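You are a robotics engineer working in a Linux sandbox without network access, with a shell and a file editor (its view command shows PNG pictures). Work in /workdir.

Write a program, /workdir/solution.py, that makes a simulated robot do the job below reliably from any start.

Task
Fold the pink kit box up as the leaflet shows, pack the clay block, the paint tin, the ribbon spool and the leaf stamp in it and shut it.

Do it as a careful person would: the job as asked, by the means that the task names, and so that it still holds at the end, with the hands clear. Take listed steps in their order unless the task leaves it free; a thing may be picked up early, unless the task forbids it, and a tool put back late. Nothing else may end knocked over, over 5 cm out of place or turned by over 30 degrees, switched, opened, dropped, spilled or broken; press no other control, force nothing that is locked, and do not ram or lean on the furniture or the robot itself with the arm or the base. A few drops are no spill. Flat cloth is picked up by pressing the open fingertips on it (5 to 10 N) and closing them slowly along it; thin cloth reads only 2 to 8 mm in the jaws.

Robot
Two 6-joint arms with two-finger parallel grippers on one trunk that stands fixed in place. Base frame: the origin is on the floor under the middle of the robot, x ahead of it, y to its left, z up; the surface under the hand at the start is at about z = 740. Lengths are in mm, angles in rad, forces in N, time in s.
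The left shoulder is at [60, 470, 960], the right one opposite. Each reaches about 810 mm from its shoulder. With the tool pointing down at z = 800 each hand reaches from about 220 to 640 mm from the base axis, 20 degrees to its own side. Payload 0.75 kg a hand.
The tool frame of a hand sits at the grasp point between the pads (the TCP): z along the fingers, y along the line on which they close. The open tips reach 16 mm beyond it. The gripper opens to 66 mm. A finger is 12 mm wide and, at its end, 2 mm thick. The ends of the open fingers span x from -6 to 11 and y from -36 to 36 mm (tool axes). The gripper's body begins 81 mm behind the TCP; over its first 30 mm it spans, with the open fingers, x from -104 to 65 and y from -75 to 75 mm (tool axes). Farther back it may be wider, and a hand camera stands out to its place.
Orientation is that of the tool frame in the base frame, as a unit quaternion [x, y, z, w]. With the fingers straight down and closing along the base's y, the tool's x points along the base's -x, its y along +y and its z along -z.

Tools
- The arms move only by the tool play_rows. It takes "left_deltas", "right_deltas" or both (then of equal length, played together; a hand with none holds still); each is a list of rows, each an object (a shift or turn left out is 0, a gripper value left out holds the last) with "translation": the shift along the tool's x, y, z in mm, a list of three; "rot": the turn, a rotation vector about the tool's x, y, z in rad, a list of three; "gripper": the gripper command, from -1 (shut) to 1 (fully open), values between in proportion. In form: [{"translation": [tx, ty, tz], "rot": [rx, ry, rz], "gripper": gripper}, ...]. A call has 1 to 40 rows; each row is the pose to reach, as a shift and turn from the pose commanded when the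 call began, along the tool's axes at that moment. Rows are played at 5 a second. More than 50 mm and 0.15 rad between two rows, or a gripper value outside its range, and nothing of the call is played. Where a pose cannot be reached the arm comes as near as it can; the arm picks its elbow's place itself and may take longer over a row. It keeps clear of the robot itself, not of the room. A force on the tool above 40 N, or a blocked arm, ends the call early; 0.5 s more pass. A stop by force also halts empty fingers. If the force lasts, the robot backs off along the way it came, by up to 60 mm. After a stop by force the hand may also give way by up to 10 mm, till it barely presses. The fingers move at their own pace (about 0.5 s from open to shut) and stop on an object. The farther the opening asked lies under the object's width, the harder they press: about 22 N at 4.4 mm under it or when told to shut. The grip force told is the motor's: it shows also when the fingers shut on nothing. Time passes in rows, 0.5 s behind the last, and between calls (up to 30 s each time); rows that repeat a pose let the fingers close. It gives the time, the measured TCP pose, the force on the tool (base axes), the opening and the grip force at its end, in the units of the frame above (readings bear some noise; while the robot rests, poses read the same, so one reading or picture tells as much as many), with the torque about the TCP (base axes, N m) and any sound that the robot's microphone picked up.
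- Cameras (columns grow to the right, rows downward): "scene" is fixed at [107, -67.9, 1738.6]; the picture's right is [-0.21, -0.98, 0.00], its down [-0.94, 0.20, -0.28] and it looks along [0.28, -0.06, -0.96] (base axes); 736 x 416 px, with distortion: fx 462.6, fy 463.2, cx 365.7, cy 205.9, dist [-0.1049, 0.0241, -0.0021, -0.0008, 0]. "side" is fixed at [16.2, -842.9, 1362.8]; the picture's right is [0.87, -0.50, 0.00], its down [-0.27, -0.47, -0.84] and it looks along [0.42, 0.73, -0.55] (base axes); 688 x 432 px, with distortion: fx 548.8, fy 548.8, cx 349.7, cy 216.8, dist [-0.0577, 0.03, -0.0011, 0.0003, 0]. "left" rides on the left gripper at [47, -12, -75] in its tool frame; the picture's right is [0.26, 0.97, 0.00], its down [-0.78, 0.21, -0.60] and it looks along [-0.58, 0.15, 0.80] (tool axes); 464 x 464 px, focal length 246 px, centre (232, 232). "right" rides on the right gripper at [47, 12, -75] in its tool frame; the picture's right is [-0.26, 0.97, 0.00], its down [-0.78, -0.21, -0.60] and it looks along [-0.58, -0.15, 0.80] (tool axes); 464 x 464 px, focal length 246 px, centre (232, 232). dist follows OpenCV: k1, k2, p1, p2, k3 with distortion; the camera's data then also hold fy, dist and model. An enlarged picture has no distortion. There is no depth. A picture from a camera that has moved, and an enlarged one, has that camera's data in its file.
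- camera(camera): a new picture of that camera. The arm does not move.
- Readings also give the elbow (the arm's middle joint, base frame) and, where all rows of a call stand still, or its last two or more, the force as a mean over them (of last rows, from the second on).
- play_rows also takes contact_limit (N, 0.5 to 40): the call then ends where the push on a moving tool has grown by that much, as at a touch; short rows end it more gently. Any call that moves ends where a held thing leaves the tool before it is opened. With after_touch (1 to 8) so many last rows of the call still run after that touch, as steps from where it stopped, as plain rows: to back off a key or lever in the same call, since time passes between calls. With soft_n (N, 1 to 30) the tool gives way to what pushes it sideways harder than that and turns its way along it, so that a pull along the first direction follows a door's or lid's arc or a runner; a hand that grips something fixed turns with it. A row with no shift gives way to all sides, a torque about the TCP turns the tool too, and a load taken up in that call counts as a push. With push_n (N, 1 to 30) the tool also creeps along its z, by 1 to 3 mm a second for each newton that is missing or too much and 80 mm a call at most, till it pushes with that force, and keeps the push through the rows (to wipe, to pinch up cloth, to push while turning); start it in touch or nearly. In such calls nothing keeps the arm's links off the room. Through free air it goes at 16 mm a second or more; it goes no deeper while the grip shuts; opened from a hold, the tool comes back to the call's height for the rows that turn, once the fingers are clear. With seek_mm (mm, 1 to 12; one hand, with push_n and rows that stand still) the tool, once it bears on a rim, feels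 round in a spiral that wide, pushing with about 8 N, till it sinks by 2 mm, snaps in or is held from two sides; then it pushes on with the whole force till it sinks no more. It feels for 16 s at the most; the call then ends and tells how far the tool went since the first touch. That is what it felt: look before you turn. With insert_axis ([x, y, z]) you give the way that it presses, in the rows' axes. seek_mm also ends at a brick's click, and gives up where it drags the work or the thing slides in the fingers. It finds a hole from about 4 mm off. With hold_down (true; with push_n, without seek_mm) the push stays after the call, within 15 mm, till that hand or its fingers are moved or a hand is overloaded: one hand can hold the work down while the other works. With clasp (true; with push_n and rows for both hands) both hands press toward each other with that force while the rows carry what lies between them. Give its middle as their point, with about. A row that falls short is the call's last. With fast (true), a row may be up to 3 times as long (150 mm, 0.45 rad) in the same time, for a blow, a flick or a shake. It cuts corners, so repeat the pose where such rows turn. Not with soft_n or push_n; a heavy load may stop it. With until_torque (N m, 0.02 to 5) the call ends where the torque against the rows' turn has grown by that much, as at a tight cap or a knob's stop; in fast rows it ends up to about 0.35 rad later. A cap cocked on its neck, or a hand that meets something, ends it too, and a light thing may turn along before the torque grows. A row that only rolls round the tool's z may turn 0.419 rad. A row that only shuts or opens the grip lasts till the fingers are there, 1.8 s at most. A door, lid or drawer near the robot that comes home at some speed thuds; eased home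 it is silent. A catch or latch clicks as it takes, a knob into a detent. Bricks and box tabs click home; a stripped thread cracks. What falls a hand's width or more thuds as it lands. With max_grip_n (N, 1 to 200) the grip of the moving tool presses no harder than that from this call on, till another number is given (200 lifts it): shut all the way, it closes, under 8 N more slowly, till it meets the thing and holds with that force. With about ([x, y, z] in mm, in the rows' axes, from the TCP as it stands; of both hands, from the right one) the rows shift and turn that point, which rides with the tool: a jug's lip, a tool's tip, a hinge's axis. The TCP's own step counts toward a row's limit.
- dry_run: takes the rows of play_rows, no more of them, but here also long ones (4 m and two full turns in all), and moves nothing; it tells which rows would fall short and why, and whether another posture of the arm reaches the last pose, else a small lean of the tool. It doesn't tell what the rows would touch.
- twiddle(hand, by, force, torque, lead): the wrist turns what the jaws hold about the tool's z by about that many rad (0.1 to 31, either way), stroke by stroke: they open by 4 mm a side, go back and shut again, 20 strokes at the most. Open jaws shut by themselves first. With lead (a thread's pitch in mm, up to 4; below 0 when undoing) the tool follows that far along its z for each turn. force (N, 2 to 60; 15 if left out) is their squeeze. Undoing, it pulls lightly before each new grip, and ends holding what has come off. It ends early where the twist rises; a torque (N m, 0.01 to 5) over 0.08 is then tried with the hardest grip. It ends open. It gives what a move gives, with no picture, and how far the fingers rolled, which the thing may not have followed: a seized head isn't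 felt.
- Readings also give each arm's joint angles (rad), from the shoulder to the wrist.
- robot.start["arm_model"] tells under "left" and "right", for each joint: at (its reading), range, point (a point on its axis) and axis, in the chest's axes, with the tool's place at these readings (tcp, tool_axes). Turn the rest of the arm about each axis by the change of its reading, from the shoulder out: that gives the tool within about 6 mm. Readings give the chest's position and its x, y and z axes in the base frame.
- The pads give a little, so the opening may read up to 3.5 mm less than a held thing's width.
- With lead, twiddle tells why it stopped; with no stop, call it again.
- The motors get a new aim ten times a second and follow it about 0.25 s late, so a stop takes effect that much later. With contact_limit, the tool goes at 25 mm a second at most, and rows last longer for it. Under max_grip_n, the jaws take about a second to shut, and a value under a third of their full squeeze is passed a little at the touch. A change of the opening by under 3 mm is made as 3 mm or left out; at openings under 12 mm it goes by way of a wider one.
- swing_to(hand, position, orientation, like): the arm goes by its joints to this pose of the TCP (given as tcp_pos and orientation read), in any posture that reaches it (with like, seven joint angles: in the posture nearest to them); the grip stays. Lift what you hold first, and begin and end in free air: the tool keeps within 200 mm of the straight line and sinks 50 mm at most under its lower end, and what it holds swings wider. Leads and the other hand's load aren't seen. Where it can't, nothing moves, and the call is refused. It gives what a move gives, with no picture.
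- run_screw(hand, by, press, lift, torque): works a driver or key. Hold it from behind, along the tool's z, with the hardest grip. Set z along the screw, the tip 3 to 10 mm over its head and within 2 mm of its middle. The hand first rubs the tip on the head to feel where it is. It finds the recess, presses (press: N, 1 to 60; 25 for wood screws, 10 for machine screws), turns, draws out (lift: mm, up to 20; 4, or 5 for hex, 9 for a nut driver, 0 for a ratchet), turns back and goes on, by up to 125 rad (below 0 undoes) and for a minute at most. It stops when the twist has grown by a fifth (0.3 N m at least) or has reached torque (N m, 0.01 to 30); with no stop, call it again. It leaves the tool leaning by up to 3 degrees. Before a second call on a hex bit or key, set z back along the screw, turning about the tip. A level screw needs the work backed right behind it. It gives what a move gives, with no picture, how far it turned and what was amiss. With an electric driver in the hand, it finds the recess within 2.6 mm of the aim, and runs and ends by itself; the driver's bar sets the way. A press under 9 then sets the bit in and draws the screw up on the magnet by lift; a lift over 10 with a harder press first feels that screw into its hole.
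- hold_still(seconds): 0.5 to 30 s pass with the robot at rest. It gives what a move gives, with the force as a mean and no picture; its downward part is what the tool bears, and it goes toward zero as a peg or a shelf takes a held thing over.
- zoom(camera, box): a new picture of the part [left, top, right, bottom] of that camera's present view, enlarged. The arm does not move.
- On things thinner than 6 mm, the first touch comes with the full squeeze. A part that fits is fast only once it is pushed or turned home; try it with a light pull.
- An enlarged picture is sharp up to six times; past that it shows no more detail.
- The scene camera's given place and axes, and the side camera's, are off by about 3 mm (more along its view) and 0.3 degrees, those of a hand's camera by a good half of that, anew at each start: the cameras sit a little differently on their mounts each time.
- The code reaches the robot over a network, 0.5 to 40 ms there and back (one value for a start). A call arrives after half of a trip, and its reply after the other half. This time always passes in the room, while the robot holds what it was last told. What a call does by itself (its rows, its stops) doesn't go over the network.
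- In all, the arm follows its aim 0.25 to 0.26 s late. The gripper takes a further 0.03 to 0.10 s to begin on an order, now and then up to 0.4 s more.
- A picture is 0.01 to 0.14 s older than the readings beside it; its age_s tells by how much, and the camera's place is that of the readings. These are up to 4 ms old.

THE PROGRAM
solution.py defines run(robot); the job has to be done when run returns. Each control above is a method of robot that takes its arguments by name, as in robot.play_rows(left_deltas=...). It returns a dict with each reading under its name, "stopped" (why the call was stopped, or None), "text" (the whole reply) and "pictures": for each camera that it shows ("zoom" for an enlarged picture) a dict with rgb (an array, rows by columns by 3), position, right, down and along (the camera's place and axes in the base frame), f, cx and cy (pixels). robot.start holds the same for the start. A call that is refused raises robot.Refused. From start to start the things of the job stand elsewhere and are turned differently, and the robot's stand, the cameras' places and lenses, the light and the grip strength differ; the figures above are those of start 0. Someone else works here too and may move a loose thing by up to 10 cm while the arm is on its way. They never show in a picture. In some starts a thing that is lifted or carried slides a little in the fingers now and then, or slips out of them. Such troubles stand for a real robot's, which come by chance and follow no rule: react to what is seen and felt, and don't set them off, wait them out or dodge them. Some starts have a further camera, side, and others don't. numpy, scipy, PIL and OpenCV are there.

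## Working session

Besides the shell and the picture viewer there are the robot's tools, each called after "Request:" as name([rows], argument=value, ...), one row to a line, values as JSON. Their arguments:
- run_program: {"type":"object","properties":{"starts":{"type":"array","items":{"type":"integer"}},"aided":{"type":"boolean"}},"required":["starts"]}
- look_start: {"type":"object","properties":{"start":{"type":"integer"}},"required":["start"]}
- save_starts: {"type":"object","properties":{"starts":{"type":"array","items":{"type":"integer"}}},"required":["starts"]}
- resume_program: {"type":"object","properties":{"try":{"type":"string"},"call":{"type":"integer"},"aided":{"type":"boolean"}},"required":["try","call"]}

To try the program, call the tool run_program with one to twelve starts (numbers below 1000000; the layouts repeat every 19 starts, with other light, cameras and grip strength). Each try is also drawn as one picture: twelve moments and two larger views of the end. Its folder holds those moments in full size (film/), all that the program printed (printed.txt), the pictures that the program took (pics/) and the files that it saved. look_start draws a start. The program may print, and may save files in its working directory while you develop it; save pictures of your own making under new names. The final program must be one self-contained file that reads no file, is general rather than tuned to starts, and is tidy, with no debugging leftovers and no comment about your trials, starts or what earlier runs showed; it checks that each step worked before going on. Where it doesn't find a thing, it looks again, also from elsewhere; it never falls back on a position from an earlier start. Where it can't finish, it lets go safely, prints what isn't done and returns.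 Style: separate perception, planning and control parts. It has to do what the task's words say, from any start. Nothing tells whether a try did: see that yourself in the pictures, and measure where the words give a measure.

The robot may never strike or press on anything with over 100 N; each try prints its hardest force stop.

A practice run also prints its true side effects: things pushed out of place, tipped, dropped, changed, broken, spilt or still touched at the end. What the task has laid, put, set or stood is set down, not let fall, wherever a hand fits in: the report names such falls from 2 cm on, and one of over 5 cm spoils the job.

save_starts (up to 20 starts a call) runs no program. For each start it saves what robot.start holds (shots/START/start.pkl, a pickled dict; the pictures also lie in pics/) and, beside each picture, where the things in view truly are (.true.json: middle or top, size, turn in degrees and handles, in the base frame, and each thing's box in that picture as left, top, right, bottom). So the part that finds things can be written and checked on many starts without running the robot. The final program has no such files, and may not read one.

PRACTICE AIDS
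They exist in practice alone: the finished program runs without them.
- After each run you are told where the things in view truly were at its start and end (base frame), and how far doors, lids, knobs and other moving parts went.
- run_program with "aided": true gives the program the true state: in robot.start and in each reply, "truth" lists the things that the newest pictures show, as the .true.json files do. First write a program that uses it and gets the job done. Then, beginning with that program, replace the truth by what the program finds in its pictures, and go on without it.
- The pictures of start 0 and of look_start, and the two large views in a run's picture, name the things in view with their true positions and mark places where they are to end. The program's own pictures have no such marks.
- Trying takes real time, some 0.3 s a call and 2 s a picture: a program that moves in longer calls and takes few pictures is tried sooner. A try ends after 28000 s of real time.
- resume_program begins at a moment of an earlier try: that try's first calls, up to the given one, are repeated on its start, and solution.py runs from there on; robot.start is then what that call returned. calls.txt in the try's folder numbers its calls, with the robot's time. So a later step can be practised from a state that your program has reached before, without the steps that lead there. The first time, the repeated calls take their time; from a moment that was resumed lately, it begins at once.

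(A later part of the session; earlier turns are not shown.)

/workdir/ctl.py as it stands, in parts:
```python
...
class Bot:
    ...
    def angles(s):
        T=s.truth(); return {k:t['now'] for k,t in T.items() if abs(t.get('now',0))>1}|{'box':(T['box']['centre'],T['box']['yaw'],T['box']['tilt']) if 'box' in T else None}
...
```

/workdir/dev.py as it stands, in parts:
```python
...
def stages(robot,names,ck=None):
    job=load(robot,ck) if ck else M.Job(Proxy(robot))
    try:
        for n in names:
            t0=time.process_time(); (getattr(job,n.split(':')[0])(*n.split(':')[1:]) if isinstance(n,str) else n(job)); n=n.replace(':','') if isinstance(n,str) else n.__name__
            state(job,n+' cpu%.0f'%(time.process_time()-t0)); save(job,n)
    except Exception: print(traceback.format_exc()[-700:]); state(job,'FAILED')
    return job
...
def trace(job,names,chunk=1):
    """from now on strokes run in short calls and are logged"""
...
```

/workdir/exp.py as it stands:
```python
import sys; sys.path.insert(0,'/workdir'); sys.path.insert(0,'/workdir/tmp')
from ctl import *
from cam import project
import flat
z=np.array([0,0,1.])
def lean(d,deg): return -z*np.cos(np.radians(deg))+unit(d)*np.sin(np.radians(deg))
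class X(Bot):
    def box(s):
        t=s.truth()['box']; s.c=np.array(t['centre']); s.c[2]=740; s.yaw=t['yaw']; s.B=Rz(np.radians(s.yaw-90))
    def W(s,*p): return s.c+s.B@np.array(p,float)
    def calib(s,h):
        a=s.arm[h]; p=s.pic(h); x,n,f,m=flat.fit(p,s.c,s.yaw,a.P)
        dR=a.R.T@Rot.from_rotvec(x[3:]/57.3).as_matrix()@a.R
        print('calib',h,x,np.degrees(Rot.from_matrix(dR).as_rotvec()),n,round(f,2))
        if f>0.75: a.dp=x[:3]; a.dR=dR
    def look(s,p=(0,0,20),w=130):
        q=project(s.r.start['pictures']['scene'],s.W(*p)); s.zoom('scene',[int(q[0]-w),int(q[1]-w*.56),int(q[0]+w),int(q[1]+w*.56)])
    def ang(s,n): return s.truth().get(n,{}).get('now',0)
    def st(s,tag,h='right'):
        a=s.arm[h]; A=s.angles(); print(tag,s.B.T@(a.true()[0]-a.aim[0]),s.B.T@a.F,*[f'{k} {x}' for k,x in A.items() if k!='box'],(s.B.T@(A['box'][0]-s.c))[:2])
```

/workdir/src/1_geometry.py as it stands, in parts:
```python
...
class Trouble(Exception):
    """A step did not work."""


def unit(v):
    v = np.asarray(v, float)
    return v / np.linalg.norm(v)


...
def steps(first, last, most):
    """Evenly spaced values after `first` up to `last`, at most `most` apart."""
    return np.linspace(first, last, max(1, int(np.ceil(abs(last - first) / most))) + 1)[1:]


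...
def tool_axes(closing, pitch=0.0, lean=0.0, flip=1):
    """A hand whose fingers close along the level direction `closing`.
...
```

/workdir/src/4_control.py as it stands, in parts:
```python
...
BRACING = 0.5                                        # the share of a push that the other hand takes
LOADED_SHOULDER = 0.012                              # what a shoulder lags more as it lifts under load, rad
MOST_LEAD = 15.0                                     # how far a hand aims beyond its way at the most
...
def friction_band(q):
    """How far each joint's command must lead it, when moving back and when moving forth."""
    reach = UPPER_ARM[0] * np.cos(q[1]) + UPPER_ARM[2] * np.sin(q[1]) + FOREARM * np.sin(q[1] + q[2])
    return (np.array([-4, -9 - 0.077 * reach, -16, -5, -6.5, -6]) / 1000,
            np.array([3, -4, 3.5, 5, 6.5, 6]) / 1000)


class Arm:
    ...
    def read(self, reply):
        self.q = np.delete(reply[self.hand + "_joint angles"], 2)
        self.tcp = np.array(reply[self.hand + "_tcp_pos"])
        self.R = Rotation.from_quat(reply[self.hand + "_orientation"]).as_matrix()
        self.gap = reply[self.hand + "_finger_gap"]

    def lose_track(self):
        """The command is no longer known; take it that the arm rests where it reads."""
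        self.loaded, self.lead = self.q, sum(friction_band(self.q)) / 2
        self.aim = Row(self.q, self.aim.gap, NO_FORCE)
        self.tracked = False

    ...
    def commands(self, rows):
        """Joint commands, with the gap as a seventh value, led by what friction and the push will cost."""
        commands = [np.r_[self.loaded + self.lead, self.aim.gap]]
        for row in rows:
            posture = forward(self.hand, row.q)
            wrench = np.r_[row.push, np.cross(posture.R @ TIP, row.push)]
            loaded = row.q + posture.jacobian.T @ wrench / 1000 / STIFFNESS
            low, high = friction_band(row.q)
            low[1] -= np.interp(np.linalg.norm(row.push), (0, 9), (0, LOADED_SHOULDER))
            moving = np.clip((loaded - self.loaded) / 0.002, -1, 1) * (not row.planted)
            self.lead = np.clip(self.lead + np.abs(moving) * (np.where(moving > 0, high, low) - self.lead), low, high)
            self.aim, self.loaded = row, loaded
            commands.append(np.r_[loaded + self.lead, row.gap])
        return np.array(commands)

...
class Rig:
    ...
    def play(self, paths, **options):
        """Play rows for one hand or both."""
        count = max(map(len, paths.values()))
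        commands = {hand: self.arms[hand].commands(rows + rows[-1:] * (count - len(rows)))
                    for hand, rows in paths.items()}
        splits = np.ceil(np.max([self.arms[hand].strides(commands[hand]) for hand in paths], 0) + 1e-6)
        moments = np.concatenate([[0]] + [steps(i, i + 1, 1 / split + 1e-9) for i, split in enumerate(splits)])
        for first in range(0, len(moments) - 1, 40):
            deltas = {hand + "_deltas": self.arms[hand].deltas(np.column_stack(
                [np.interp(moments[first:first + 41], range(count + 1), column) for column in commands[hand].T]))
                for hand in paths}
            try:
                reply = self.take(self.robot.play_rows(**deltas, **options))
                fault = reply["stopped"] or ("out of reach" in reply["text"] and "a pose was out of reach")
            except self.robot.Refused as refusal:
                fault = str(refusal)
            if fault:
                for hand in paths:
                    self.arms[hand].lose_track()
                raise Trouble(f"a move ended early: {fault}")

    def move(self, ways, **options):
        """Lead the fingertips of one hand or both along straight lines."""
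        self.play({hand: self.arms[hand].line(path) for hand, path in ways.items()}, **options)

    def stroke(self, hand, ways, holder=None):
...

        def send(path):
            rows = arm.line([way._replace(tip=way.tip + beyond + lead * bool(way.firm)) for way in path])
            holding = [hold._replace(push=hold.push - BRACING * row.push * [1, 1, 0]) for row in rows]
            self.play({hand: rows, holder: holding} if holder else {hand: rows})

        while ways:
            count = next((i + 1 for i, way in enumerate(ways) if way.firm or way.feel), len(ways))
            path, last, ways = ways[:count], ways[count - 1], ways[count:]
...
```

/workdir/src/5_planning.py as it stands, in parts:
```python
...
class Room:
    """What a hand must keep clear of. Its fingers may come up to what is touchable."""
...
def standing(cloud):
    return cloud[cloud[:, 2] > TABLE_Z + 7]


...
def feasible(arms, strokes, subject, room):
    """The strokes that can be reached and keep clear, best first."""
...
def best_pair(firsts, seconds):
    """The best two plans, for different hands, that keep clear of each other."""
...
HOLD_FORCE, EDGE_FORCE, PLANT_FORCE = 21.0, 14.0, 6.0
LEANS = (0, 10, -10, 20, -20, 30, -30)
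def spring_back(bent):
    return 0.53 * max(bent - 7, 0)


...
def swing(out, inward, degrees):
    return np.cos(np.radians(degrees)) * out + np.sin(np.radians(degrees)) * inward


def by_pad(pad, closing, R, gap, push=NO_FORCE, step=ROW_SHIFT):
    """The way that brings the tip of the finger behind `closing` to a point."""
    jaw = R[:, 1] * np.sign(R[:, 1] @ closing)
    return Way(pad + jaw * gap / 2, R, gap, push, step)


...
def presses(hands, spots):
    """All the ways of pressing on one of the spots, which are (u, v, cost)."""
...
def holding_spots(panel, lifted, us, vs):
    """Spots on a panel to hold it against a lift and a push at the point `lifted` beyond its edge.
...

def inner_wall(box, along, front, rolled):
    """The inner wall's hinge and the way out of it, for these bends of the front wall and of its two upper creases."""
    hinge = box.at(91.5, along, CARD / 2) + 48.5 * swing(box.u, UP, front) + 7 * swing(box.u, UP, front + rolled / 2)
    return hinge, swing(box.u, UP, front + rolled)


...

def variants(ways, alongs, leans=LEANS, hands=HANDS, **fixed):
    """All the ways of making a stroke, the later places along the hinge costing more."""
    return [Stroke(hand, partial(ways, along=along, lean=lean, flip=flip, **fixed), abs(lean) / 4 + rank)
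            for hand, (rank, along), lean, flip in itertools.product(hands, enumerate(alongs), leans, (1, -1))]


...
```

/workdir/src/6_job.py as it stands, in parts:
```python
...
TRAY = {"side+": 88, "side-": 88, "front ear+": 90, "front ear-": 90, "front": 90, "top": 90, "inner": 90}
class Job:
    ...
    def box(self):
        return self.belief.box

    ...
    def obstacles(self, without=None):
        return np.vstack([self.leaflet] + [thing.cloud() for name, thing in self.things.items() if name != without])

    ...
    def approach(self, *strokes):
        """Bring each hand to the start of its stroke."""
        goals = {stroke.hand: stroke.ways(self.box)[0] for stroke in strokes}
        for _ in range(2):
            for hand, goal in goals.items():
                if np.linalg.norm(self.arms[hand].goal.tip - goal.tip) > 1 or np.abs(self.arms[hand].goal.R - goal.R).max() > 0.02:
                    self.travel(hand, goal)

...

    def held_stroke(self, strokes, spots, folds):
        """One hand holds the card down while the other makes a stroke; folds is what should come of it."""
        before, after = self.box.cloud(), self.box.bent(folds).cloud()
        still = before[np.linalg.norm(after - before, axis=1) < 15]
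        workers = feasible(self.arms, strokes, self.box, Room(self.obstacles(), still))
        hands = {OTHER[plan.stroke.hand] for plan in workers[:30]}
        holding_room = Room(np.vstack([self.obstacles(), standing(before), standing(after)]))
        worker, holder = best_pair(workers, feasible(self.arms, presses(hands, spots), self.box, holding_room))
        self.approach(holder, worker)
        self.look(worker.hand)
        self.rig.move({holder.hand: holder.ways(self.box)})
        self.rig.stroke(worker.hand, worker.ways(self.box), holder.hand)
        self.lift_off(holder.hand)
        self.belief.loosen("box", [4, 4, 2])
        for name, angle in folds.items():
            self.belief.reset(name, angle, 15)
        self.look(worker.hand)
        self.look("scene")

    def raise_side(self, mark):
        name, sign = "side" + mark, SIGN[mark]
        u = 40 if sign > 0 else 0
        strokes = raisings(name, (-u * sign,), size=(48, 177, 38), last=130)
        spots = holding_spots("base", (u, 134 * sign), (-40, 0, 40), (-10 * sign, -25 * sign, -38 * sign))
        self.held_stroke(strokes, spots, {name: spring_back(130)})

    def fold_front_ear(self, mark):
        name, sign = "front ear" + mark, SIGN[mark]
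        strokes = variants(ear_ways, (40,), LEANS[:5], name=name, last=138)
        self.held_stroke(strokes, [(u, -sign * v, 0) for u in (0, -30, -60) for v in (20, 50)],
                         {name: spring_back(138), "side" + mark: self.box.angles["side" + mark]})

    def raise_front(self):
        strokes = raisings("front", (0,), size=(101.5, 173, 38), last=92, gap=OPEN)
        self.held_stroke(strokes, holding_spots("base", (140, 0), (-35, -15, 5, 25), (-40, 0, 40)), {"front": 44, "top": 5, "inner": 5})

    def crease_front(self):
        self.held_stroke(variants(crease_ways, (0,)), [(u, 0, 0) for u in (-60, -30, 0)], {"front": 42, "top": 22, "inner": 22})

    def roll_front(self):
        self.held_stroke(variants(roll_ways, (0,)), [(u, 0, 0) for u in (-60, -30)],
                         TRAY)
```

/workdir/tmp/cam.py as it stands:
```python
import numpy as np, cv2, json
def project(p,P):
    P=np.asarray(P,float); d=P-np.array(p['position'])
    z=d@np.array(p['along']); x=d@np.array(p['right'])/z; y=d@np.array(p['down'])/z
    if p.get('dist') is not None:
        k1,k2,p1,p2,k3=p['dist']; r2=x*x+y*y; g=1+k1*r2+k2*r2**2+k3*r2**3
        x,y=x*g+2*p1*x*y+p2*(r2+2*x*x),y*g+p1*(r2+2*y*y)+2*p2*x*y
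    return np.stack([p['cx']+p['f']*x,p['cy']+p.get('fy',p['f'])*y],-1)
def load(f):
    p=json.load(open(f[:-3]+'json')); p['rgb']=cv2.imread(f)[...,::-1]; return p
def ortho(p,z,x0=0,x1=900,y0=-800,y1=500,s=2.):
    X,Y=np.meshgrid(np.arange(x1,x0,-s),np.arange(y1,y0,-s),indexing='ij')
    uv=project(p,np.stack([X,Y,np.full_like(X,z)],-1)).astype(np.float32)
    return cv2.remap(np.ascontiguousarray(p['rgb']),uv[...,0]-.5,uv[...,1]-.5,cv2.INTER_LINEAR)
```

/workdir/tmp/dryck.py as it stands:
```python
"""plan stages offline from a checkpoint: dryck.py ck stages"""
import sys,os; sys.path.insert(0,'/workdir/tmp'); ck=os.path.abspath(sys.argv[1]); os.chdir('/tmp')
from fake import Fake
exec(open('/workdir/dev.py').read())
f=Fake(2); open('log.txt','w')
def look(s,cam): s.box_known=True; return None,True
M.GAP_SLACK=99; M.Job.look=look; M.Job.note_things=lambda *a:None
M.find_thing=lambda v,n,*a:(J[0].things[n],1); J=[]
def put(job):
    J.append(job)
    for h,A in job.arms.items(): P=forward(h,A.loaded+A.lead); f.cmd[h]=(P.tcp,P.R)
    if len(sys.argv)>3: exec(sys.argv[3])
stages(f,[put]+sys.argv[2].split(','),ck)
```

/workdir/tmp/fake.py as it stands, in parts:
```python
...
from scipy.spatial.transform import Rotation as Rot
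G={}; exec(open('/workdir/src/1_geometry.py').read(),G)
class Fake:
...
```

Request:
resume_program(try="033_start2", call=246, aided=true)

```text
start 2: the program ran to its end; ended at 426 s after 54 calls; force stops 1, the hardest at 40 N; side effects: kit box is still touched; kit box front is still touched; kit box inner is still touched; picture: runs/035_start2/film.png
truly, at the start (base frame, mm): pink kit box middle [280.0, -105.0, 741.0], turned 140.0 degrees; clay block middle [487.0, 77.0, 749.0], turned -51.0 degrees; pink kit box inside top [279.0, -106.0, 743.0], turned 140.0 degrees; paint tin middle [531.0, -36.0, 749.0], turned -168.0 degrees; ribbon spool middle [426.0, -257.0, 749.0], turned -105.0 degrees; leaf stamp middle [599.0, -121.0, 749.0], turned -129.0 degrees; leaflet middle [469.0, -500.0, 873.0], turned -143.0 degrees; pink kit box left side middle [364.0, -176.0, 741.0], turned to 0.0 degrees (shut 90.0, open 0.0); pink kit box left back ear middle [290.0, -264.0, 741.0], turned to 0.0 degrees (shut 90.0, open 0.0); pink kit box left front ear middle [440.0, -87.0, 741.0], turned to -0.0 degrees (shut 90.0, open 0.0); pink kit box right front ear middle [271.0, 56.0, 741.0], turned to -0.0 degrees (shut 90.0, open 0.0); pink kit box left lid wing middle [209.0, -345.0, 741.0], turned to 0.0 degrees (shut 90.0, open 0.0); pink kit box front wall middle [354.0, -16.0, 741.0], turned to -0.0 degrees (shut 90.0, open 0.0); pink kit box wall top middle [372.0, 4.0, 741.0], turned to -0.0 degrees (shut 90.0, open 0.0); pink kit box inner wall middle [390.0, 25.0, 741.0], turned to 0.0 degrees (shut 90.0, open 0.0); pink kit box right side middle [195.0, -33.0, 741.0], turned to 0.0 degrees (shut 90.0, open 0.0)
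truly, at the end (base frame, mm): pink kit box middle [370.0, -40.0, 741.0], turned 136.0 degrees; clay block middle [523.0, 258.0, 749.0], turned 8.0 degrees; pink kit box inside top [369.0, -42.0, 743.0], turned 136.0 degrees; paint tin middle [555.0, -198.0, 749.0], turned -168.0 degrees; ribbon spool middle [463.0, -290.0, 749.0], turned -135.0 degrees; leaf stamp middle [599.0, -121.0, 749.0], turned -129.0 degrees; pink kit box inner wall middle [412.0, 3.0, 797.0], turned to 69.4 degrees (shut 90.0, open 0.0); pink kit box wall top middle [429.0, 21.0, 792.0], turned to 10.5 degrees (shut 90.0, open 0.0); pink kit box front wall middle [432.0, 24.0, 765.0], turned to 97.4 degrees (shut 90.0, open 0.0); pink kit box back wall middle [290.0, -124.0, 742.0], turned to 0.2 degrees (shut 90.0, open 0.0); pink kit box right front ear middle [366.0, 60.0, 771.0], turned to 130.3 degrees (shut 90.0, open 0.0); pink kit box left front ear middle [471.0, -38.0, 771.0], turned to 126.0 degrees (shut 90.0, open 0.0); pink kit box left back ear middle [359.0, -188.0, 764.0], turned to -1.0 degrees (shut 90.0, open 0.0); pink kit box right back ear middle [223.0, -59.0, 764.0], turned to 0.2 degrees (shut 90.0, open 0.0); pink kit box left side middle [438.0, -105.0, 765.0], turned to 73.8 degrees (shut 90.0, open 0.0); pink kit box right side middle [302.0, 25.0, 764.0], turned to 71.7 degrees (shut 90.0, open 0.0)
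truly, parts that move: pink kit box left side turns from 90 (shut) to 0 (open) degrees: 0 at the start, 0 to 73.8 on the way, 73.8 at the end; pink kit box left back ear turns from 90 (shut) to 0 (open) degrees: 0 at the start, -1.1 to 0 on the way, -1 at the end; pink kit box left front ear turns from 90 (shut) to 0 (open) degrees: -0 at the start, -0 to 126 on the way, 126 at the end; pink kit box right front ear turns from 90 (shut) to 0 (open) degrees: -0 at the start, -0 to 130.5 on the way, 130.3 at the end; pink kit box left lid wing turns from 90 (shut) to 0 (open) degrees: 0 at the start, 0 to 0.1 on the way, 0.1 at the end; pink kit box front wall turns from 90 (shut) to 0 (open) degrees: -0 at the start, -0.1 to 99.2 on the way, 97.4 at the end; pink kit box wall top turns from 90 (shut) to 0 (open) degrees: -0 at the start, -0.2 to 13.1 on the way, 10.5 at the end; pink kit box inner wall turns from 90 (shut) to 0 (open) degrees: 0 at the start, 0 to 77.6 on the way, 69.4 at the end
t cpu0 #246 t=362 box [226.9 289. ] 46.3 err [-3.2 -2.9 -0.7] front=44/44 inner=2/1 side+=62/59 side-=63/64 frontE+=69/72 frontE-=58/69
crease_front cpu2 #270 t=395 box [228.4 288.6] 46.1 err [-3.5 -2.6 -0.9] front=42/43 top=15/1 inner=27/40 side+=62/59 side-=63/64 frontE+=70/72 frontE-=57/69
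Traceback (most recent call last):
  File "<string>", line 60, in stages
  File "ALL", line 1440, in roll_front
  File "ALL", line 1411, in held_stroke
  File "<string>", line 85, in s
  File "ALL", line 817, in stroke
  File "ALL", line 810, in send
  File "<string>", line 81, in p
  File "<string>", line 40, in p
  File "ALL", line 792, in play
job.Trouble: a move ended early: stopped in row 1 (left hand): the force on the tool passed its limit at 40 N (the readings are from after the stop); the commanded pose is now the measured one

FAILED #300 t=426 box [228.4 288.9] 46.1 err [-4.3 -2.8  0.1] front=42/97 top=15/10 inner=27/69 side+=62/72 side-=63/74 frontE+=69/130 frontE-=57/126
```

```bash
cd /workdir && grep '^T\|^look' $(ls -d runs/* | tail -1)/log.txt | sed 's/  */ /g' | cut -c1-150
```

```text
look left 429 0.91 [-0.3 0.8 -1.4] [0.4 0. 0.2] [ 0.3 -0.1 -0. 0.4 0.2 -0.8 0.1 -0.2 0.2 -0.9]
T at 158,0,64 push 0,0,0 lag -2,0,4 gap 36/36 | 44 1 1 64 59 69 72 | box 0,0,0 0 F 2 25
T at 136,0,40 push 0,0,0 lag 0,0,6 gap 18/18 | 44 1 1 64 59 69 72 | box 0,0,0 0 F 7 24
T at 135,0,41 push 2,0,-2 lag 0,0,6 gap 0/2 | 42 5 6 64 59 69 72 | box 1,1,0 0 F 15 23
T at 134,2,42 push 5,0,-5 lag -1,-2,6 gap 0/2 | 43 7 9 64 59 69 72 | box 1,1,0 0 F 16 24
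T at 134,2,44 push 5,0,-5 lag 0,-3,7 gap 0/2 | 42 7 9 64 59 69 72 | box 1,1,1 0 F 11 26
T at 131,3,46 push 6,0,-6 lag 0,-4,8 gap 0/2 | 45 12 14 64 59 69 72 | box 1,1,1 0 F 12 21
T at 129,2,46 push 5,0,-5 lag 1,-5,8 gap 0/2 | 47 13 23 64 59 69 72 | box 1,1,1 0 F 9 20
T at 133,2,42 push 3,0,-4 lag 1,-6,9 gap 0/2 | 42 13 37 64 59 69 72 | box 1,1,0 0 F 11 19
T at 134,1,41 push 3,0,-4 lag 1,-6,8 gap 0/2 | 40 13 47 64 59 69 72 | box 1,0,0 0 F 10 19
T at 136,0,37 push 2,0,-4 lag 0,-5,6 gap 0/2 | 35 13 61 64 59 69 72 | box 1,0,0 0 F 13 19
T at 140,-1,32 push 2,0,-5 lag -3,-4,6 gap 0/2 | 29 13 75 64 59 69 72 | box 1,0,0 0 F 14 23
T at 141,-1,31 push 2,0,-5 lag -5,-4,6 gap 0/2 | 27 13 78 64 59 69 72 | box 1,0,0 0 F 8 25
T at 140,-1,31 push 2,0,-5 lag -7,-3,6 gap 0/2 | 28 13 78 64 59 69 72 | box 1,0,0 0 F 8 25
T at 134,-1,41 push 1,0,-2 lag -1,-1,0 gap 0/2 | 41 4 55 64 59 69 72 | box 1,0,0 0 F 15 24
T at 135,0,45 push 0,0,0 lag -2,0,-1 gap 15/15 | 43 1 40 64 59 69 72 | box 1,0,0 0 F 10 24
T at 135,1,61 push 0,0,0 lag -1,-1,-1 gap 30/30 | 43 1 40 64 59 69 72 | box 1,0,0 0 F 5 23
T at 135,0,107 push 0,0,0 lag 0,0,-1 gap 30/30 | 43 1 40 64 59 69 72 | box 1,0,0 0 F 4 23
look left 229 0.63 [-0.1 -0. 0. ] [-0. 0. 0.] [ 1.5 0.9 -0.1 0.4 -6.3 3.9 -0. 0. 0.1 0. ]
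look scene 266 0.78 [ 0.1 0.1 -0.1] [-0. -0. -0.] [-1. 0.5 -0. -0.1 -0.9 0.9 -1.1 -0.3 0.2 0.1]
look left 240 0.59 [-0.2 0.3 -0.4] [ 0.1 -0. -0. ] [ 0.2 -0.2 -0. -0.1 0.1 0. -0.1 -0.1 -0.1 0. ]
T at 167,1,63 push 0,0,0 lag -2,-1,3 gap 30/30 | 43 1 40 64 59 69 72 | box 0,0,0 0 F 3 25
T at 142,0,72 push -2,0,0 lag 4,0,-1 gap 30/30 | 53 1 40 64 59 69 72 | box 0,0,0 0 F 12 28
T at 134,0,74 push -3,0,0 lag 4,0,-1 gap 30/30 | 57 2 42 64 59 72 72 | box 0,0,0 0 F 6 26
T at 137,-1,72 push -3,0,0 lag 5,1,1 gap 30/30 | 56 2 42 64 59 71 72 | box 0,0,0 0 F 11 25
T at 126,0,78 push -3,0,-1 lag 4,0,-1 gap 30/30 | 63 2 43 64 59 76 74 | box 0,0,0 0 F 10 24
T at 114,1,79 push -3,0,-1 lag 3,-1,-1 gap 30/30 | 70 2 45 64 59 80 78 | box 0,0,0 0 F 10 25
T at 100,2,73 push -2,0,-2 lag 2,-3,3 gap 30/30 | 76 5 57 64 59 83 86 | box 0,0,0 0 F 8 24
T at 99,0,76 push -2,0,-2 lag 3,-2,3 gap 30/30 | 76 5 54 64 59 83 86 | box 0,0,0 0 F 9 25
T at 91,0,72 push -2,0,-2 lag 0,-2,4 gap 35/36 | 83 5 57 65 60 91 94 | box 0,0,0 0 F 5 27
T at 85,0,67 push -1,0,-3 lag -1,-2,2 gap 48/48 | 91 5 56 66 61 103 106 | box 0,0,0 0 F 6 24
T at 78,1,60 push -2,0,-7 lag 2,-3,2 gap 50/51 | 98 6 58 68 64 115 119 | box 0,0,0 0 F 8 23
T at 75,0,58 push -1,0,-7 lag 3,-3,-1 gap 48/49 | 99 7 60 70 66 118 122 | box 0,0,0 0 F 18 21
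T at 75,-2,57 push -1,0,-7 lag 5,-1,-3 gap 48/49 | 99 8 60 70 66 119 123 | box 0,0,0 0 F 19 22
T at 74,-3,55 push 0,0,-7 lag 4,1,-9 gap 45/46 | 99 9 61 71 67 121 125 | box 1,-1,0 0 F 21 22
T at 74,-3,55 push 0,0,-7 lag 5,2,-12 gap 45/46 | 99 10 62 71 68 122 126 | box 1,-1,0 0 F 21 24
T at 74,-3,54 push 0,0,-7 lag 6,4,-16 gap 45/46 | 99 10 63 72 68 122 127 | box 1,-1,0 0 F 23 23
T at 73,-3,53 push 0,0,-7 lag 6,6,-24 gap 42/44 | 99 12 62 72 69 124 129 | box 1,-1,0 0 F 35 22
T at 73,-3,54 push 0,0,-7 lag 6,7,-26 gap 42/44 | 99 12 63 72 69 124 129 | box 1,-1,0 0 F 17 26
T at 73,-3,54 push 0,0,-7 lag 6,9,-27 gap 42/44 | 98 10 65 72 69 124 128 | box 1,-1,0 0 F 13 26
T at 72,-4,53 push 0,0,-6 lag 8,11,-31 gap 41/43 | 99 12 65 73 71 126 130 | box 1,-1,0 0 F 35 24
T at 73,-3,54 push 0,0,-6 lag 8,12,-32 gap 41/42 | 98 10 67 73 70 125 129 | box 1,-1,0 0 F 18 27
T at 74,-2,54 push 0,0,-6 lag 8,13,-32 gap 41/42 | 98 10 68 73 70 124 129 | box 1,-1,0 0 F 18 27
T at 73,-2,55 push 0,0,-6 lag 9,14,-38 gap 38/40 | 98 10 69 73 71 125 130 | box 1,-1,0 0 F 18 24
T at 74,-2,55 push 0,0,-6 lag 10,15,-38 gap 38/40 | 98 10 69 73 71 125 130 | box 1,-1,0 0 F 18 24
T at 74,-2,55 push 0,0,-6 lag 9,15,-38 gap 38/40 | 98 10 69 74 71 125 130 | box 1,-1,0 0 F 19 24
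```

```bash
cd /workdir
python3 - <<'E'
p='src/5_planning.py'; s=open(p).read()
a=s.index("def inner_wall("); b=s.index("def variants(")
s=s[:a]+'''def astride(inner, outer, lean, flip):
    """The way that has one fingertip at each of two points."""
    span = inner - outer
    pitch = np.degrees(np.arcsin(unit(span)[2]))
    return Way((inner + outer) / 2, tool_axes(unit(span * [1, 1, 0]), pitch, lean, flip), np.linalg.norm(span))


def prop_ways(box, along, lean, flip):
    """One finger presses on the base while the other stands the right-hand wall upright."""
    def way(height, gap, pitch, push=NO_FORCE, step=5):
        R = tool_axes(box.v, pitch, lean, flip)
        return by_pad(box.at(along, -52, CARD + height + 6 * abs(R[2, 0])), -box.v, R, gap, push, step)

    pressing = -HOLD_FORCE * UP
    return ([way(62, OPEN, -3), way(8, OPEN, -3, step=20), way(0, OPEN, -3, pressing)]
            + [way(0, gap, pitch, pressing) for gap, pitch in zip(steps(OPEN, 40.5, 4.3), steps(-3, -10, 1.2))])


def roll_ways(box, along, lean, flip):
    """One finger rolls the front wall's top over the ears.

    The other first stands the left-hand wall upright, then goes round the corner and backs the front wall.
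    """
    def touch(front, top, inner):
        """The finger's place (u, z) on the inner wall, and the direction in which it pushes there."""
        out, up = np.eye(2)
        normal = swing(out, up, front + top + inner + 90)
        point = [91.5, CARD / 2] + 48.5 * swing(out, up, front) + 7 * swing(out, up, front + top)
        return point + 28 * swing(out, up, front + top + inner) - (3 + 4 * abs(normal[0]) * (inner < 26)) * normal, normal

    def way(bends, v, span, tilt, force):
        (u, z), normal = touch(*bends)
        push = force * (normal[0] * box.u * (bends[2] < 26) + normal[1] * UP)
        pad = box.at(u, v, z)
        return astride(pad, pad + box.R @ span, tilt, flip)._replace(push=push, step=7, firm=EVERY_WAY)

    def at_side(bends, v, outer_v, tilt, force):
        u, z = touch(*bends)[0]
        return way(bends, v, [np.clip(74 - u, -24, 10), outer_v - v, np.clip(38 - z, -44, -16)], tilt, force)

    front, top, inner = (box.angles[name] for name in ("front", "top", "inner"))
    ways = [at_side((bent, max(top, 4), max(inner, 4)), 71, 114, along, 3) for bent in np.r_[front, steps(front, 84, 10)]]
    beside = ways[0]._replace(tip=ways[0].tip + 14 * unit(box.u - UP), push=NO_FORCE, firm=(), step=20)
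    ways = [beside._replace(tip=beside.tip + 45 * UP + 25 * box.u), beside._replace(tip=beside.tip + 25 * box.u), beside] + ways
    ways += [at_side((84, max(top, 4), max(inner, 4)), v, v + 43, along, 3) for v in steps(71, 44, 9)]
    ways += [at_side((91, bent, 12), 44, 87, np.interp(bent, (20, 90), (along, -10)), 9) for bent in np.r_[12, steps(12, 92, 14)]]
    ways += [way((91, 94, 24), 44, [64 * np.cos(angle), 64 * np.sin(angle), -15], np.interp(angle, (0, 1.3), (lean, -10)), 10)
             for angle in np.radians(np.linspace(75, 0, 6))]
    for bent in np.r_[26, steps(26, 76, 10)]:
        reach = 93 - touch(90, 92, bent)[0][0]
        ways.append(way((90, 92, bent), 44, [reach, 0, -reach * np.interp(bent, (26, 76), (0.3, 0.07))], lean,
                        np.interp(bent, (26, 76), (10, 3))))
    R, middle = tool_axes(-box.u, 0, lean, flip), box.at(88, 44, 20)
    return ways + [Way(middle, R, 8, step=4, firm=EVERY_WAY), Way(middle, R, 0), Way(middle, R, 0), Way(middle, R, 0),
                   Way(middle, R, 30), Way(middle + 55 * UP, R, 30, step=20)]


'''+s[b:]
open(p,'w').write(s)

p='src/6_job.py'; s=open(p).read()
a=s.index("    def crease_front(self):")
s=s[:a]+'''    def roll_front(self):
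        self.held_stroke(variants(roll_ways, (-35, -28, -42), (0, 10), ["left"]),
                         variants(prop_ways, (-15, -30, -45), LEANS[:5], ["right"]), TRAY)
'''
s=s.replace("def held_stroke(self, strokes, spots, folds):","def held_stroke(self, strokes, holds, folds):")
s=s.replace("""        holding_room = Room(np.vstack([self.obstacles(), standing(before), standing(after)]))
        worker, holder = best_pair(workers, feasible(self.arms, presses(hands, spots), self.box, holding_room))
        self.approach(holder, worker)
        self.look(worker.hand)
        self.rig.move({holder.hand: holder.ways(self.box)})
""","""        upright = np.vstack([standing(before), standing(after)])
        holding_room = Room(self.obstacles(), upright) if holds[0].ways.func is prop_ways else Room(np.vstack([self.obstacles(), upright]))
        holders = feasible(self.arms, [hold for hold in holds if hold.hand in hands], self.box, holding_room)
        worker, holder = best_pair(workers, holders)
        self.approach(holder, worker)
        self.look(worker.hand)
        self.rig.move({holder.hand: holder.ways(self.box)})
""")
s=s.replace("self.held_stroke(strokes, spots, {name: spring_back(130)})","self.held_stroke(strokes, presses(HANDS, spots), {name: spring_back(130)})")
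s=s.replace("self.held_stroke(strokes, [(u, -sign * v, 0) for u in (0, -30, -60) for v in (20, 50)],","self.held_stroke(strokes, presses(HANDS, [(u, -sign * v, 0) for u in (0, -30, -60) for v in (20, 50)]),")
s=s.replace("""self.held_stroke(strokes, holding_spots("base", (140, 0), (-35, -15, 5, 25), (-40, 0, 40)), {"front": 44, "top": 5, "inner": 5})""","""self.held_stroke(strokes, presses(HANDS, holding_spots("base", (140, 0), (-35, -15, 5, 25), (-40, 0, 40))),
                         {"front": 44, "top": 2, "inner": 2})""")
open(p,'w').write(s)
E
python3 tmp/dryck.py runs/033_start2/ck_raise_front.pkl roll_front "why(job,variants(roll_ways,(-35,-28,-42),(0,10),['left']),job.box,job.room())"; grep 'plans\|pair' /tmp/log.txt
```

```text
left {'along': -35, 'lean': 0, 'flip': 1} slack -0.19 way27 q6 fing -6@34,9 body 11@13,4
left {'along': -35, 'lean': 0, 'flip': -1} slack -0.05 way7 q4 fing -4@34,2 body 15@24,3
left {'along': -35, 'lean': 10, 'flip': 1} slack -0.17 way27 q6 fing -11@34,9 body 11@13,4
left {'along': -35, 'lean': 10, 'flip': -1} slack -0.05 way7 q4 fing -10@34,2 body 14@24,3
left {'along': -28, 'lean': 0, 'flip': 1} slack -0.45 way7 q4 fing -6@34,9 body 15@24,0
left {'along': -28, 'lean': 0, 'flip': -1} slack -0.41 way7 q4 fing -4@34,2 body 15@24,3
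left {'along': -28, 'lean': 10, 'flip': 1} slack -0.45 way7 q4 fing -11@34,9 body 13@24,0
left {'along': -28, 'lean': 10, 'flip': -1} slack -0.41 way7 q4 fing -10@34,2 body 14@24,3
left {'along': -42, 'lean': 0, 'flip': 1} slack -0.19 way27 q6 fing -6@34,9 body 3@13,4
left {'along': -42, 'lean': 0, 'flip': -1} slack 0.18 way7 q4 fing -4@34,2 body 15@24,3
left {'along': -42, 'lean': 10, 'flip': 1} slack -0.17 way27 q6 fing -11@34,9 body 3@13,4
left {'along': -42, 'lean': 10, 'flip': -1} slack 0.18 way7 q4 fing -10@34,2 body 14@24,3
put cpu0 #246 t=0 box [226.9 289. ] 46.3 err [84.8 61.1 -3.7] front=44/-0 inner=2/0 side+=62/0 side-=63/0 frontE+=69/-0 frontE-=58/-0
roll_front cpu1 #333 t=82 box [226.9 289. ] 46.3 err [84.8 61.1 -3.7] front=90/-0 top=90/-0 inner=90/0 side+=88/0 side-=88/0 frontE+=90/-0 frontE-=90/-0
plans 2 15
pair ('left', {'along': -42, 'lean': 0, 'flip': -1}) ('right', {'along': -45, 'lean': -20, 'flip': 1})
```

```bash
cd /workdir && python3 tmp/dryck.py runs/033_start2/ck_raise_front.pkl roll_front "
for w in roll_ways(job.box,-42,0,-1)[::2]: print(job.box.local(w.tip),'%.0f'%w.gap,(w.R[:,2]@job.box.R*100).round(),np.degrees(job.arms['left'].joints(w.tip,w.R)).round())" | head -22
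```

```text
[175.7  92.5  83.6] 54 [-44. -58. -68.] [ 27.  27. 115.  76.  37.  25.]
[150.7  92.5  38.6] 54 [-44. -58. -68.] [ 31.  33. 116.  90.  34.  12.]
[130.3  92.5  53.2] 58 [-39. -67. -63.] [ 35.  30. 122. 110.  32. -10.]
[105.   92.5  59.8] 66 [-34. -76. -56.] [ 41.  30. 127. 135.  36. -35.]
[90.8 83.5 62.9] 66 [-34. -76. -55.] [ 43.  30. 125. 138.  34. -36.]
[90.8 65.5 62.9] 66 [-34. -76. -55.] [ 43.  32. 121. 135.  32. -33.]
[74.5 65.5 60. ] 61 [-62. -57. -54.] [ 37.  37. 110.  95.  44. -18.]
[66.7 65.5 54.1] 55 [-57. -41. -72.] [ 40.  36. 102.  66.  39.   7.]
[60.7 65.5 45.4] 47 [-33. -26. -91.] [48. 36. 93. 26. 38. 55.]
[65.1 74.9 32.5] 66 [-23. -17. -96.] [50. 38. 90. 14. 42. 67.]
[79.4 66.6 32.5] 66 [-23.  -9. -97.] [48. 42. 82. 13. 52. 37.]
[87.7 52.3 32.5] 66 [-23.  -3. -97.] [47. 47. 72. 11. 60.  9.]
[75.7 44.  34. ] 36 [-29.  -0. -96.] [47. 50. 67. 14. 65. -6.]
[78.3 44.  27.8] 30 [-20.  -0. -98.] [49. 50. 66.  9. 64. -2.]
[82.1 44.  23.6] 22 [-12.   0. -99.] [50. 50. 66.  3. 64.  2.]
[88. 44. 20.] 8 [   0.    0. -100.] [52. 51. 65. -4. 65.  7.]
[88. 44. 20.] 0 [   0.    0. -100.] [52. 51. 65. -4. 65.  7.]
[88. 44. 20.] 30 [   0.    0. -100.] [52. 51. 65. -4. 65.  7.]
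put cpu0 #246 t=0 box [226.9 289. ] 46.3 err [84.8 61.1 -3.7] front=44/-0 inner=2/0 side+=62/0 side-=63/0 frontE+=69/-0 frontE-=58/-0
roll_front cpu1 #333 t=82 box [226.9 289. ] 46.3 err [84.8 61.1 -3.7] front=90/-0 top=90/-0 inner=90/0 side+=88/0 side-=88/0 frontE+=90/-0 frontE-=90/-0
```

```bash
cd /workdir && cat > solution.py <<'E'
exec(open('/workdir/dev.py').read())
def t(job): trace(job,['front','top','inner','side-','side+','front ear-','front ear+'],9)
def run(robot):
    stages(robot,[t,'roll_front'],'/workdir/runs/033_start2/ck_raise_front.pkl')
E
cat > tl.sh <<'E'
grep "${1:-^T\|^look}" $(ls -d /workdir/runs/*${2} | tail -1)/log.txt | sed 's/  */ /g' | cut -c1-${3:-150}
E
chmod +x tl.sh
```

```text
(no output)
```

Request:
resume_program(try="033_start2", call=246, aided=true)

```text
start 2: the program ran to its end; ended at 405 s after 36 calls; force stops 0; side effects: kit box is still touched; kit box front is still touched; kit box inner is still touched; picture: runs/036_start2/film.png
truly, at the start (base frame, mm): pink kit box middle [280.0, -105.0, 741.0], turned 140.0 degrees; clay block middle [487.0, 77.0, 749.0], turned -51.0 degrees; pink kit box inside top [279.0, -106.0, 743.0], turned 140.0 degrees; paint tin middle [531.0, -36.0, 749.0], turned -168.0 degrees; ribbon spool middle [426.0, -257.0, 749.0], turned -105.0 degrees; leaf stamp middle [599.0, -121.0, 749.0], turned -129.0 degrees; leaflet middle [469.0, -500.0, 873.0], turned -143.0 degrees; pink kit box left side middle [364.0, -176.0, 741.0], turned to 0.0 degrees (shut 90.0, open 0.0); pink kit box left back ear middle [290.0, -264.0, 741.0], turned to 0.0 degrees (shut 90.0, open 0.0); pink kit box left front ear middle [440.0, -87.0, 741.0], turned to -0.0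 degrees (shut 90.0, open 0.0); pink kit box right front ear middle [271.0, 56.0, 741.0], turned to -0.0 degrees (shut 90.0, open 0.0); pink kit box left lid wing middle [209.0, -345.0, 741.0], turned to 0.0 degrees (shut 90.0, open 0.0); pink kit box front wall middle [354.0, -16.0, 741.0], turned to -0.0 degrees (shut 90.0, open 0.0); pink kit box wall top middle [372.0, 4.0, 741.0], turned to -0.0 degrees (shut 90.0, open 0.0); pink kit box inner wall middle [390.0, 25.0, 741.0], turned to 0.0 degrees (shut 90.0, open 0.0); pink kit box right side middle [195.0, -33.0, 741.0], turned to 0.0 degrees (shut 90.0, open 0.0)
truly, at the end (base frame, mm): pink kit box middle [371.0, -40.0, 741.0], turned 137.0 degrees; clay block middle [523.0, 258.0, 749.0], turned 8.0 degrees; pink kit box inside top [370.0, -41.0, 743.0], turned 137.0 degrees; paint tin middle [555.0, -198.0, 749.0], turned -168.0 degrees; ribbon spool middle [463.0, -290.0, 749.0], turned -135.0 degrees; leaf stamp middle [599.0, -121.0, 749.0], turned -129.0 degrees; pink kit box right front ear middle [390.0, 63.0, 766.0], turned to 91.8 degrees (shut 90.0, open 0.0); pink kit box wall top middle [432.0, 24.0, 789.0], turned to 92.1 degrees (shut 90.0, open 0.0); pink kit box inner wall middle [416.0, 7.0, 776.0], turned to 32.7 degrees (shut 90.0, open 0.0); pink kit box front wall middle [434.0, 26.0, 766.0], turned to 90.2 degrees (shut 90.0, open 0.0); pink kit box left side middle [434.0, -100.0, 766.0], turned to 89.5 degrees (shut 90.0, open 0.0); pink kit box left back ear middle [356.0, -184.0, 765.0], turned to -1.0 degrees (shut 90.0, open 0.0); pink kit box right side middle [308.0, 19.0, 766.0], turned to 89.5 degrees (shut 90.0, open 0.0); pink kit box back wall middle [292.0, -124.0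, 742.0], turned to 0.2 degrees (shut 90.0, open 0.0); pink kit box left front ear middle [474.0, -16.0, 766.0], turned to 89.8 degrees (shut 90.0, open 0.0); pink kit box right back ear middle [229.0, -64.0, 765.0], turned to 0.3 degrees (shut 90.0, open 0.0)
truly, parts that move: pink kit box left side turns from 90 (shut) to 0 (open) degrees: 0 at the start, 0 to 89.5 on the way, 89.5 at the end; pink kit box left back ear turns from 90 (shut) to 0 (open) degrees: 0 at the start, -1 to 0 on the way, -1 at the end; pink kit box left front ear turns from 90 (shut) to 0 (open) degrees: -0 at the start, -0 to 93.2 on the way, 89.8 at the end; pink kit box right front ear turns from 90 (shut) to 0 (open) degrees: -0 at the start, -0 to 93.3 on the way, 91.8 at the end; pink kit box left lid wing turns from 90 (shut) to 0 (open) degrees: 0 at the start, 0 to 0.1 on the way, 0.1 at the end; pink kit box front wall turns from 90 (shut) to 0 (open) degrees: -0 at the start, -0 to 90.6 on the way, 90.2 at the end; pink kit box wall top turns from 90 (shut) to 0 (open) degrees: -0 at the start, -0 to 92.1 on the way, 92.1 at the end; pink kit box inner wall turns from 90 (shut) to 0 (open) degrees: 0 at the start, 0 to 37.8 on the way, 32.7 at the end
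t cpu0 #246 t=362 box [226.9 289. ] 46.3 err [-3.2 -2.9 -0.7] front=44/44 inner=2/1 side+=62/59 side-=63/64 frontE+=69/72 frontE-=58/69
Traceback (most recent call last):
  File "<string>", line 60, in stages
  File "ALL", line 1454, in roll_front
  File "ALL", line 1427, in held_stroke
  File "<string>", line 85, in s
  File "ALL", line 817, in stroke
  File "ALL", line 810, in send
  File "<string>", line 81, in p
  File "<string>", line 40, in p
  File "ALL", line 792, in play
job.Trouble: a move ended early: stopped in row 1 (left hand): the held thing left the tool; the commanded pose is now the measured one

FAILED #282 t=405 box [227.2 289.1] 46.3 err [-5.9 -3.8 -0.7] front=45/90 top=0/92 inner=2/33 side+=62/90 side-=63/90 frontE+=69/92 frontE-=58/90
```

```bash
cd /workdir && ./tl.sh
```

```text
look left 199 0.91 [-0.9 1.2 -1.1] [0.5 0.2 0.1] [ 0.3 0.1 -0. 0.4 -0.6 0.6 0.1 0. 0.2 0. ]
T at 138,92,51 push -2,0,2 lag 2,1,-2 gap 54/54 | 52 2 2 86 59 84 72 | box 1,-1,0 0 F 8 25
T at 128,91,55 push -3,0,1 lag 3,2,-3 gap 58/57 | 60 2 2 86 59 86 72 | box 1,-1,0 0 F 7 25
T at 118,91,57 push -3,0,1 lag 3,2,-1 gap 62/63 | 67 2 2 86 59 87 76 | box 1,-1,0 0 F 7 25
T at 105,94,58 push -3,0,0 lag 3,1,0 gap 66/66 | 76 2 2 86 59 88 82 | box 1,0,0 0 F 8 23
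T at 93,95,60 push -3,0,0 lag 1,-1,2 gap 66/66 | 84 3 2 86 59 89 86 | box 1,0,0 0 F 8 23
T at 92,83,62 push -3,0,0 lag 2,1,2 gap 66/66 | 85 3 2 87 68 89 88 | box 1,0,0 0 F 7 23
T at 91,76,63 push -3,0,0 lag 3,-1,1 gap 66/66 | 86 3 2 87 77 89 88 | box 1,0,0 0 F 9 23
T at 91,67,63 push -3,0,0 lag 4,-1,1 gap 66/66 | 86 3 2 87 89 89 89 | box 1,0,0 0 F 11 22
T at 78,68,62 push -8,0,-4 lag 5,-2,2 gap 62/62 | 91 14 12 87 90 90 90 | box 1,0,0 0 F 7 25
T at 76,67,59 push -7,0,-6 lag 5,-3,3 gap 61/63 | 91 24 13 87 91 90 90 | box 1,0,0 0 F 9 23
T at 73,68,54 push -6,0,-7 lag 5,-4,6 gap 58/58 | 91 38 13 87 92 90 90 | box 1,0,0 0 F 12 24
T at 73,67,55 push -6,0,-7 lag 5,-5,7 gap 58/59 | 91 38 11 87 92 90 90 | box 1,0,0 0 F 7 25
T at 72,66,56 push -4,0,-8 lag 2,-5,4 gap 55/56 | 91 44 11 87 92 90 90 | box 2,-1,0 0 F 6 26
T at 71,65,54 push -2,0,-9 lag -3,-4,1 gap 50/51 | 90 54 12 88 92 90 90 | box 2,-1,0 0 F 7 21
T at 69,65,50 push -2,0,-9 lag -4,-4,3 gap 50/52 | 90 61 12 88 92 90 90 | box 2,-1,0 0 F 10 20
T at 66,65,44 push 0,0,-9 lag -6,-3,4 gap 47/47 | 90 69 27 88 92 90 90 | box 2,-1,0 0 F 15 21
T at 66,65,43 push 2,0,-9 lag -7,-2,-1 gap 47/48 | 90 69 29 88 92 90 90 | box 2,-1,0 0 F 4 21
T at 66,65,38 push 2,0,-9 lag -9,-2,0 gap 47/48 | 90 71 38 88 92 90 90 | box 2,-1,0 0 F 14 22
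T at 67,76,27 push 5,0,-9 lag -7,-3,6 gap 66/66 | 90 90 37 89 89 90 90 | box 2,-1,0 0 F 8 22
T at 69,75,38 push 5,0,-9 lag -9,-3,-2 gap 66/65 | 86 81 30 88 88 89 89 | box 2,-1,0 0 F 4 21
T at 68,75,28 push 5,0,-9 lag -9,-3,5 gap 66/66 | 87 90 36 89 89 89 89 | box 2,-1,0 0 F 8 21
T at 74,72,28 push 5,0,-9 lag -7,-2,8 gap 66/66 | 87 90 34 89 89 89 89 | box 2,-1,0 0 F 9 22
T at 75,69,40 push 5,0,-9 lag -7,1,-1 gap 66/65 | 85 79 28 88 88 89 89 | box 2,-1,0 0 F 4 22
T at 76,70,33 push 5,0,-9 lag -8,2,1 gap 66/66 | 86 83 37 88 88 89 89 | box 2,-1,0 0 F 8 22
T at 82,69,29 push 5,0,-9 lag -8,-1,5 gap 66/66 | 87 89 35 89 89 89 89 | box 2,-1,0 0 F 8 22
T at 82,69,29 push 5,0,-9 lag -8,-2,7 gap 66/66 | 87 89 35 89 89 89 89 | box 2,-1,0 0 F 2 21
T at 88,63,30 push 5,0,-9 lag -9,-4,8 gap 66/66 | 87 88 33 89 89 89 89 | box 2,-1,0 0 F 8 22
T at 91,54,30 push 5,0,-9 lag -10,-4,9 gap 66/66 | 87 88 33 89 89 89 89 | box 2,-1,0 0 F 11 21
T at 94,45,30 push 5,0,-9 lag -11,-4,11 gap 66/66 | 87 88 32 89 89 89 89 | box 2,-1,0 0 F 10 23
T at 79,45,33 push 0,0,-9 lag -12,-4,11 gap 36/36 | 91 87 31 89 89 93 93 | box 3,0,0 -1 F 12 23
T at 80,43,31 push 0,0,-7 lag -12,-3,10 gap 33/34 | 91 89 34 89 89 93 93 | box 3,0,0 -1 F 10 23
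```

```bash
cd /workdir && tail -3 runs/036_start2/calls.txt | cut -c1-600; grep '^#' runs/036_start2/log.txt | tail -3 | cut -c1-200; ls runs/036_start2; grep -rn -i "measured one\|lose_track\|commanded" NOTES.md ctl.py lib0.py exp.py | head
```

```text
280 402.4 s play_rows
281 403.1 s play_rows
282 404.6 s play_rows
#280 left n=3 tip [305.4 242.6] z32.8 miss [  4.9  11.4 -10.9] gap 35.6 right n=3 tip [184.  364.9] z9.6 miss [ 2.1 -1.9  1.3] gap 39.2 side-=89 side+=89 frontE-=93 frontE+=93 front=91 top=87 inner=31
#281 left n=1 tip [306.2 244.3] z31.4 miss [ 6.3 10.4 -9.7] gap 34.3 right n=1 tip [184.  364.9] z9.6 miss [ 2.1 -1.9  1.3] gap 39.4 side-=89 side+=89 frontE-=93 frontE+=93 front=91 top=89 inner=34
#282 left n=1 tip [307.2 245.4] z32.1 miss [ 0.3 -0.2  0.2] gap 31.6 right n=1 tip [184.2 365.6] z10.3 miss [0.1 0.2 0.6] gap 40.2 side-=90 side+=90 frontE-=90 frontE+=92 front=90 top=92 inner=33
calls.txt
ck_t.pkl
film
film.png
log.txt
pics
printed.txt
solution.py
```

```bash
cd /workdir && python3 - <<'E'
p='src/4_control.py'; s=open(p).read()
s=s.replace("LOADED_SHOULDER = 0.012                              # what a shoulder lags more as it lifts under load, rad",
"LOAD_FRICTION = 0.7                                  # the share of a load by which a lifting shoulder's friction grows")
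s=s.replace("low[1] -= np.interp(np.linalg.norm(row.push), (0, 9), (0, LOADED_SHOULDER))","low[1] = min(low[1] + LOAD_FRICTION * (loaded[1] - row.q[1]), high[1] - 0.01)")
s=s.replace('''        """The command is no longer known; take it that the arm rests where it reads."""
        self.loaded, self.lead = self.q, sum(friction_band(self.q)) / 2
''','''        """A stop has set the command to about where the arm reads."""
        self.loaded, self.lead = self.q, np.zeros(6)
''')
s=s.replace('''                for hand in paths:
                    self.arms[hand].lose_track()
                raise Trouble(f"a move ended early: {fault}")''','''                for hand in paths:
                    self.arms[hand].lose_track()
                raise (Slipped if "left the tool" in fault else Trouble)(f"a move ended early: {fault}")''')
s=s.replace('''                send(path)
                miss =''','''                try:
                    send(path)
                except Slipped:
                    if count > 1:
                        raise
                    continue
                miss =''')
open(p,'w').write(s)
p='src/1_geometry.py'; s=open(p).read()
s=s.replace('''    """A step did not work."""
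''','''    """A step did not work."""


class Slipped(Trouble):
    """What was between the fingers has left them."""
''')
open(p,'w').write(s)
E
```

```text
(no output)
```

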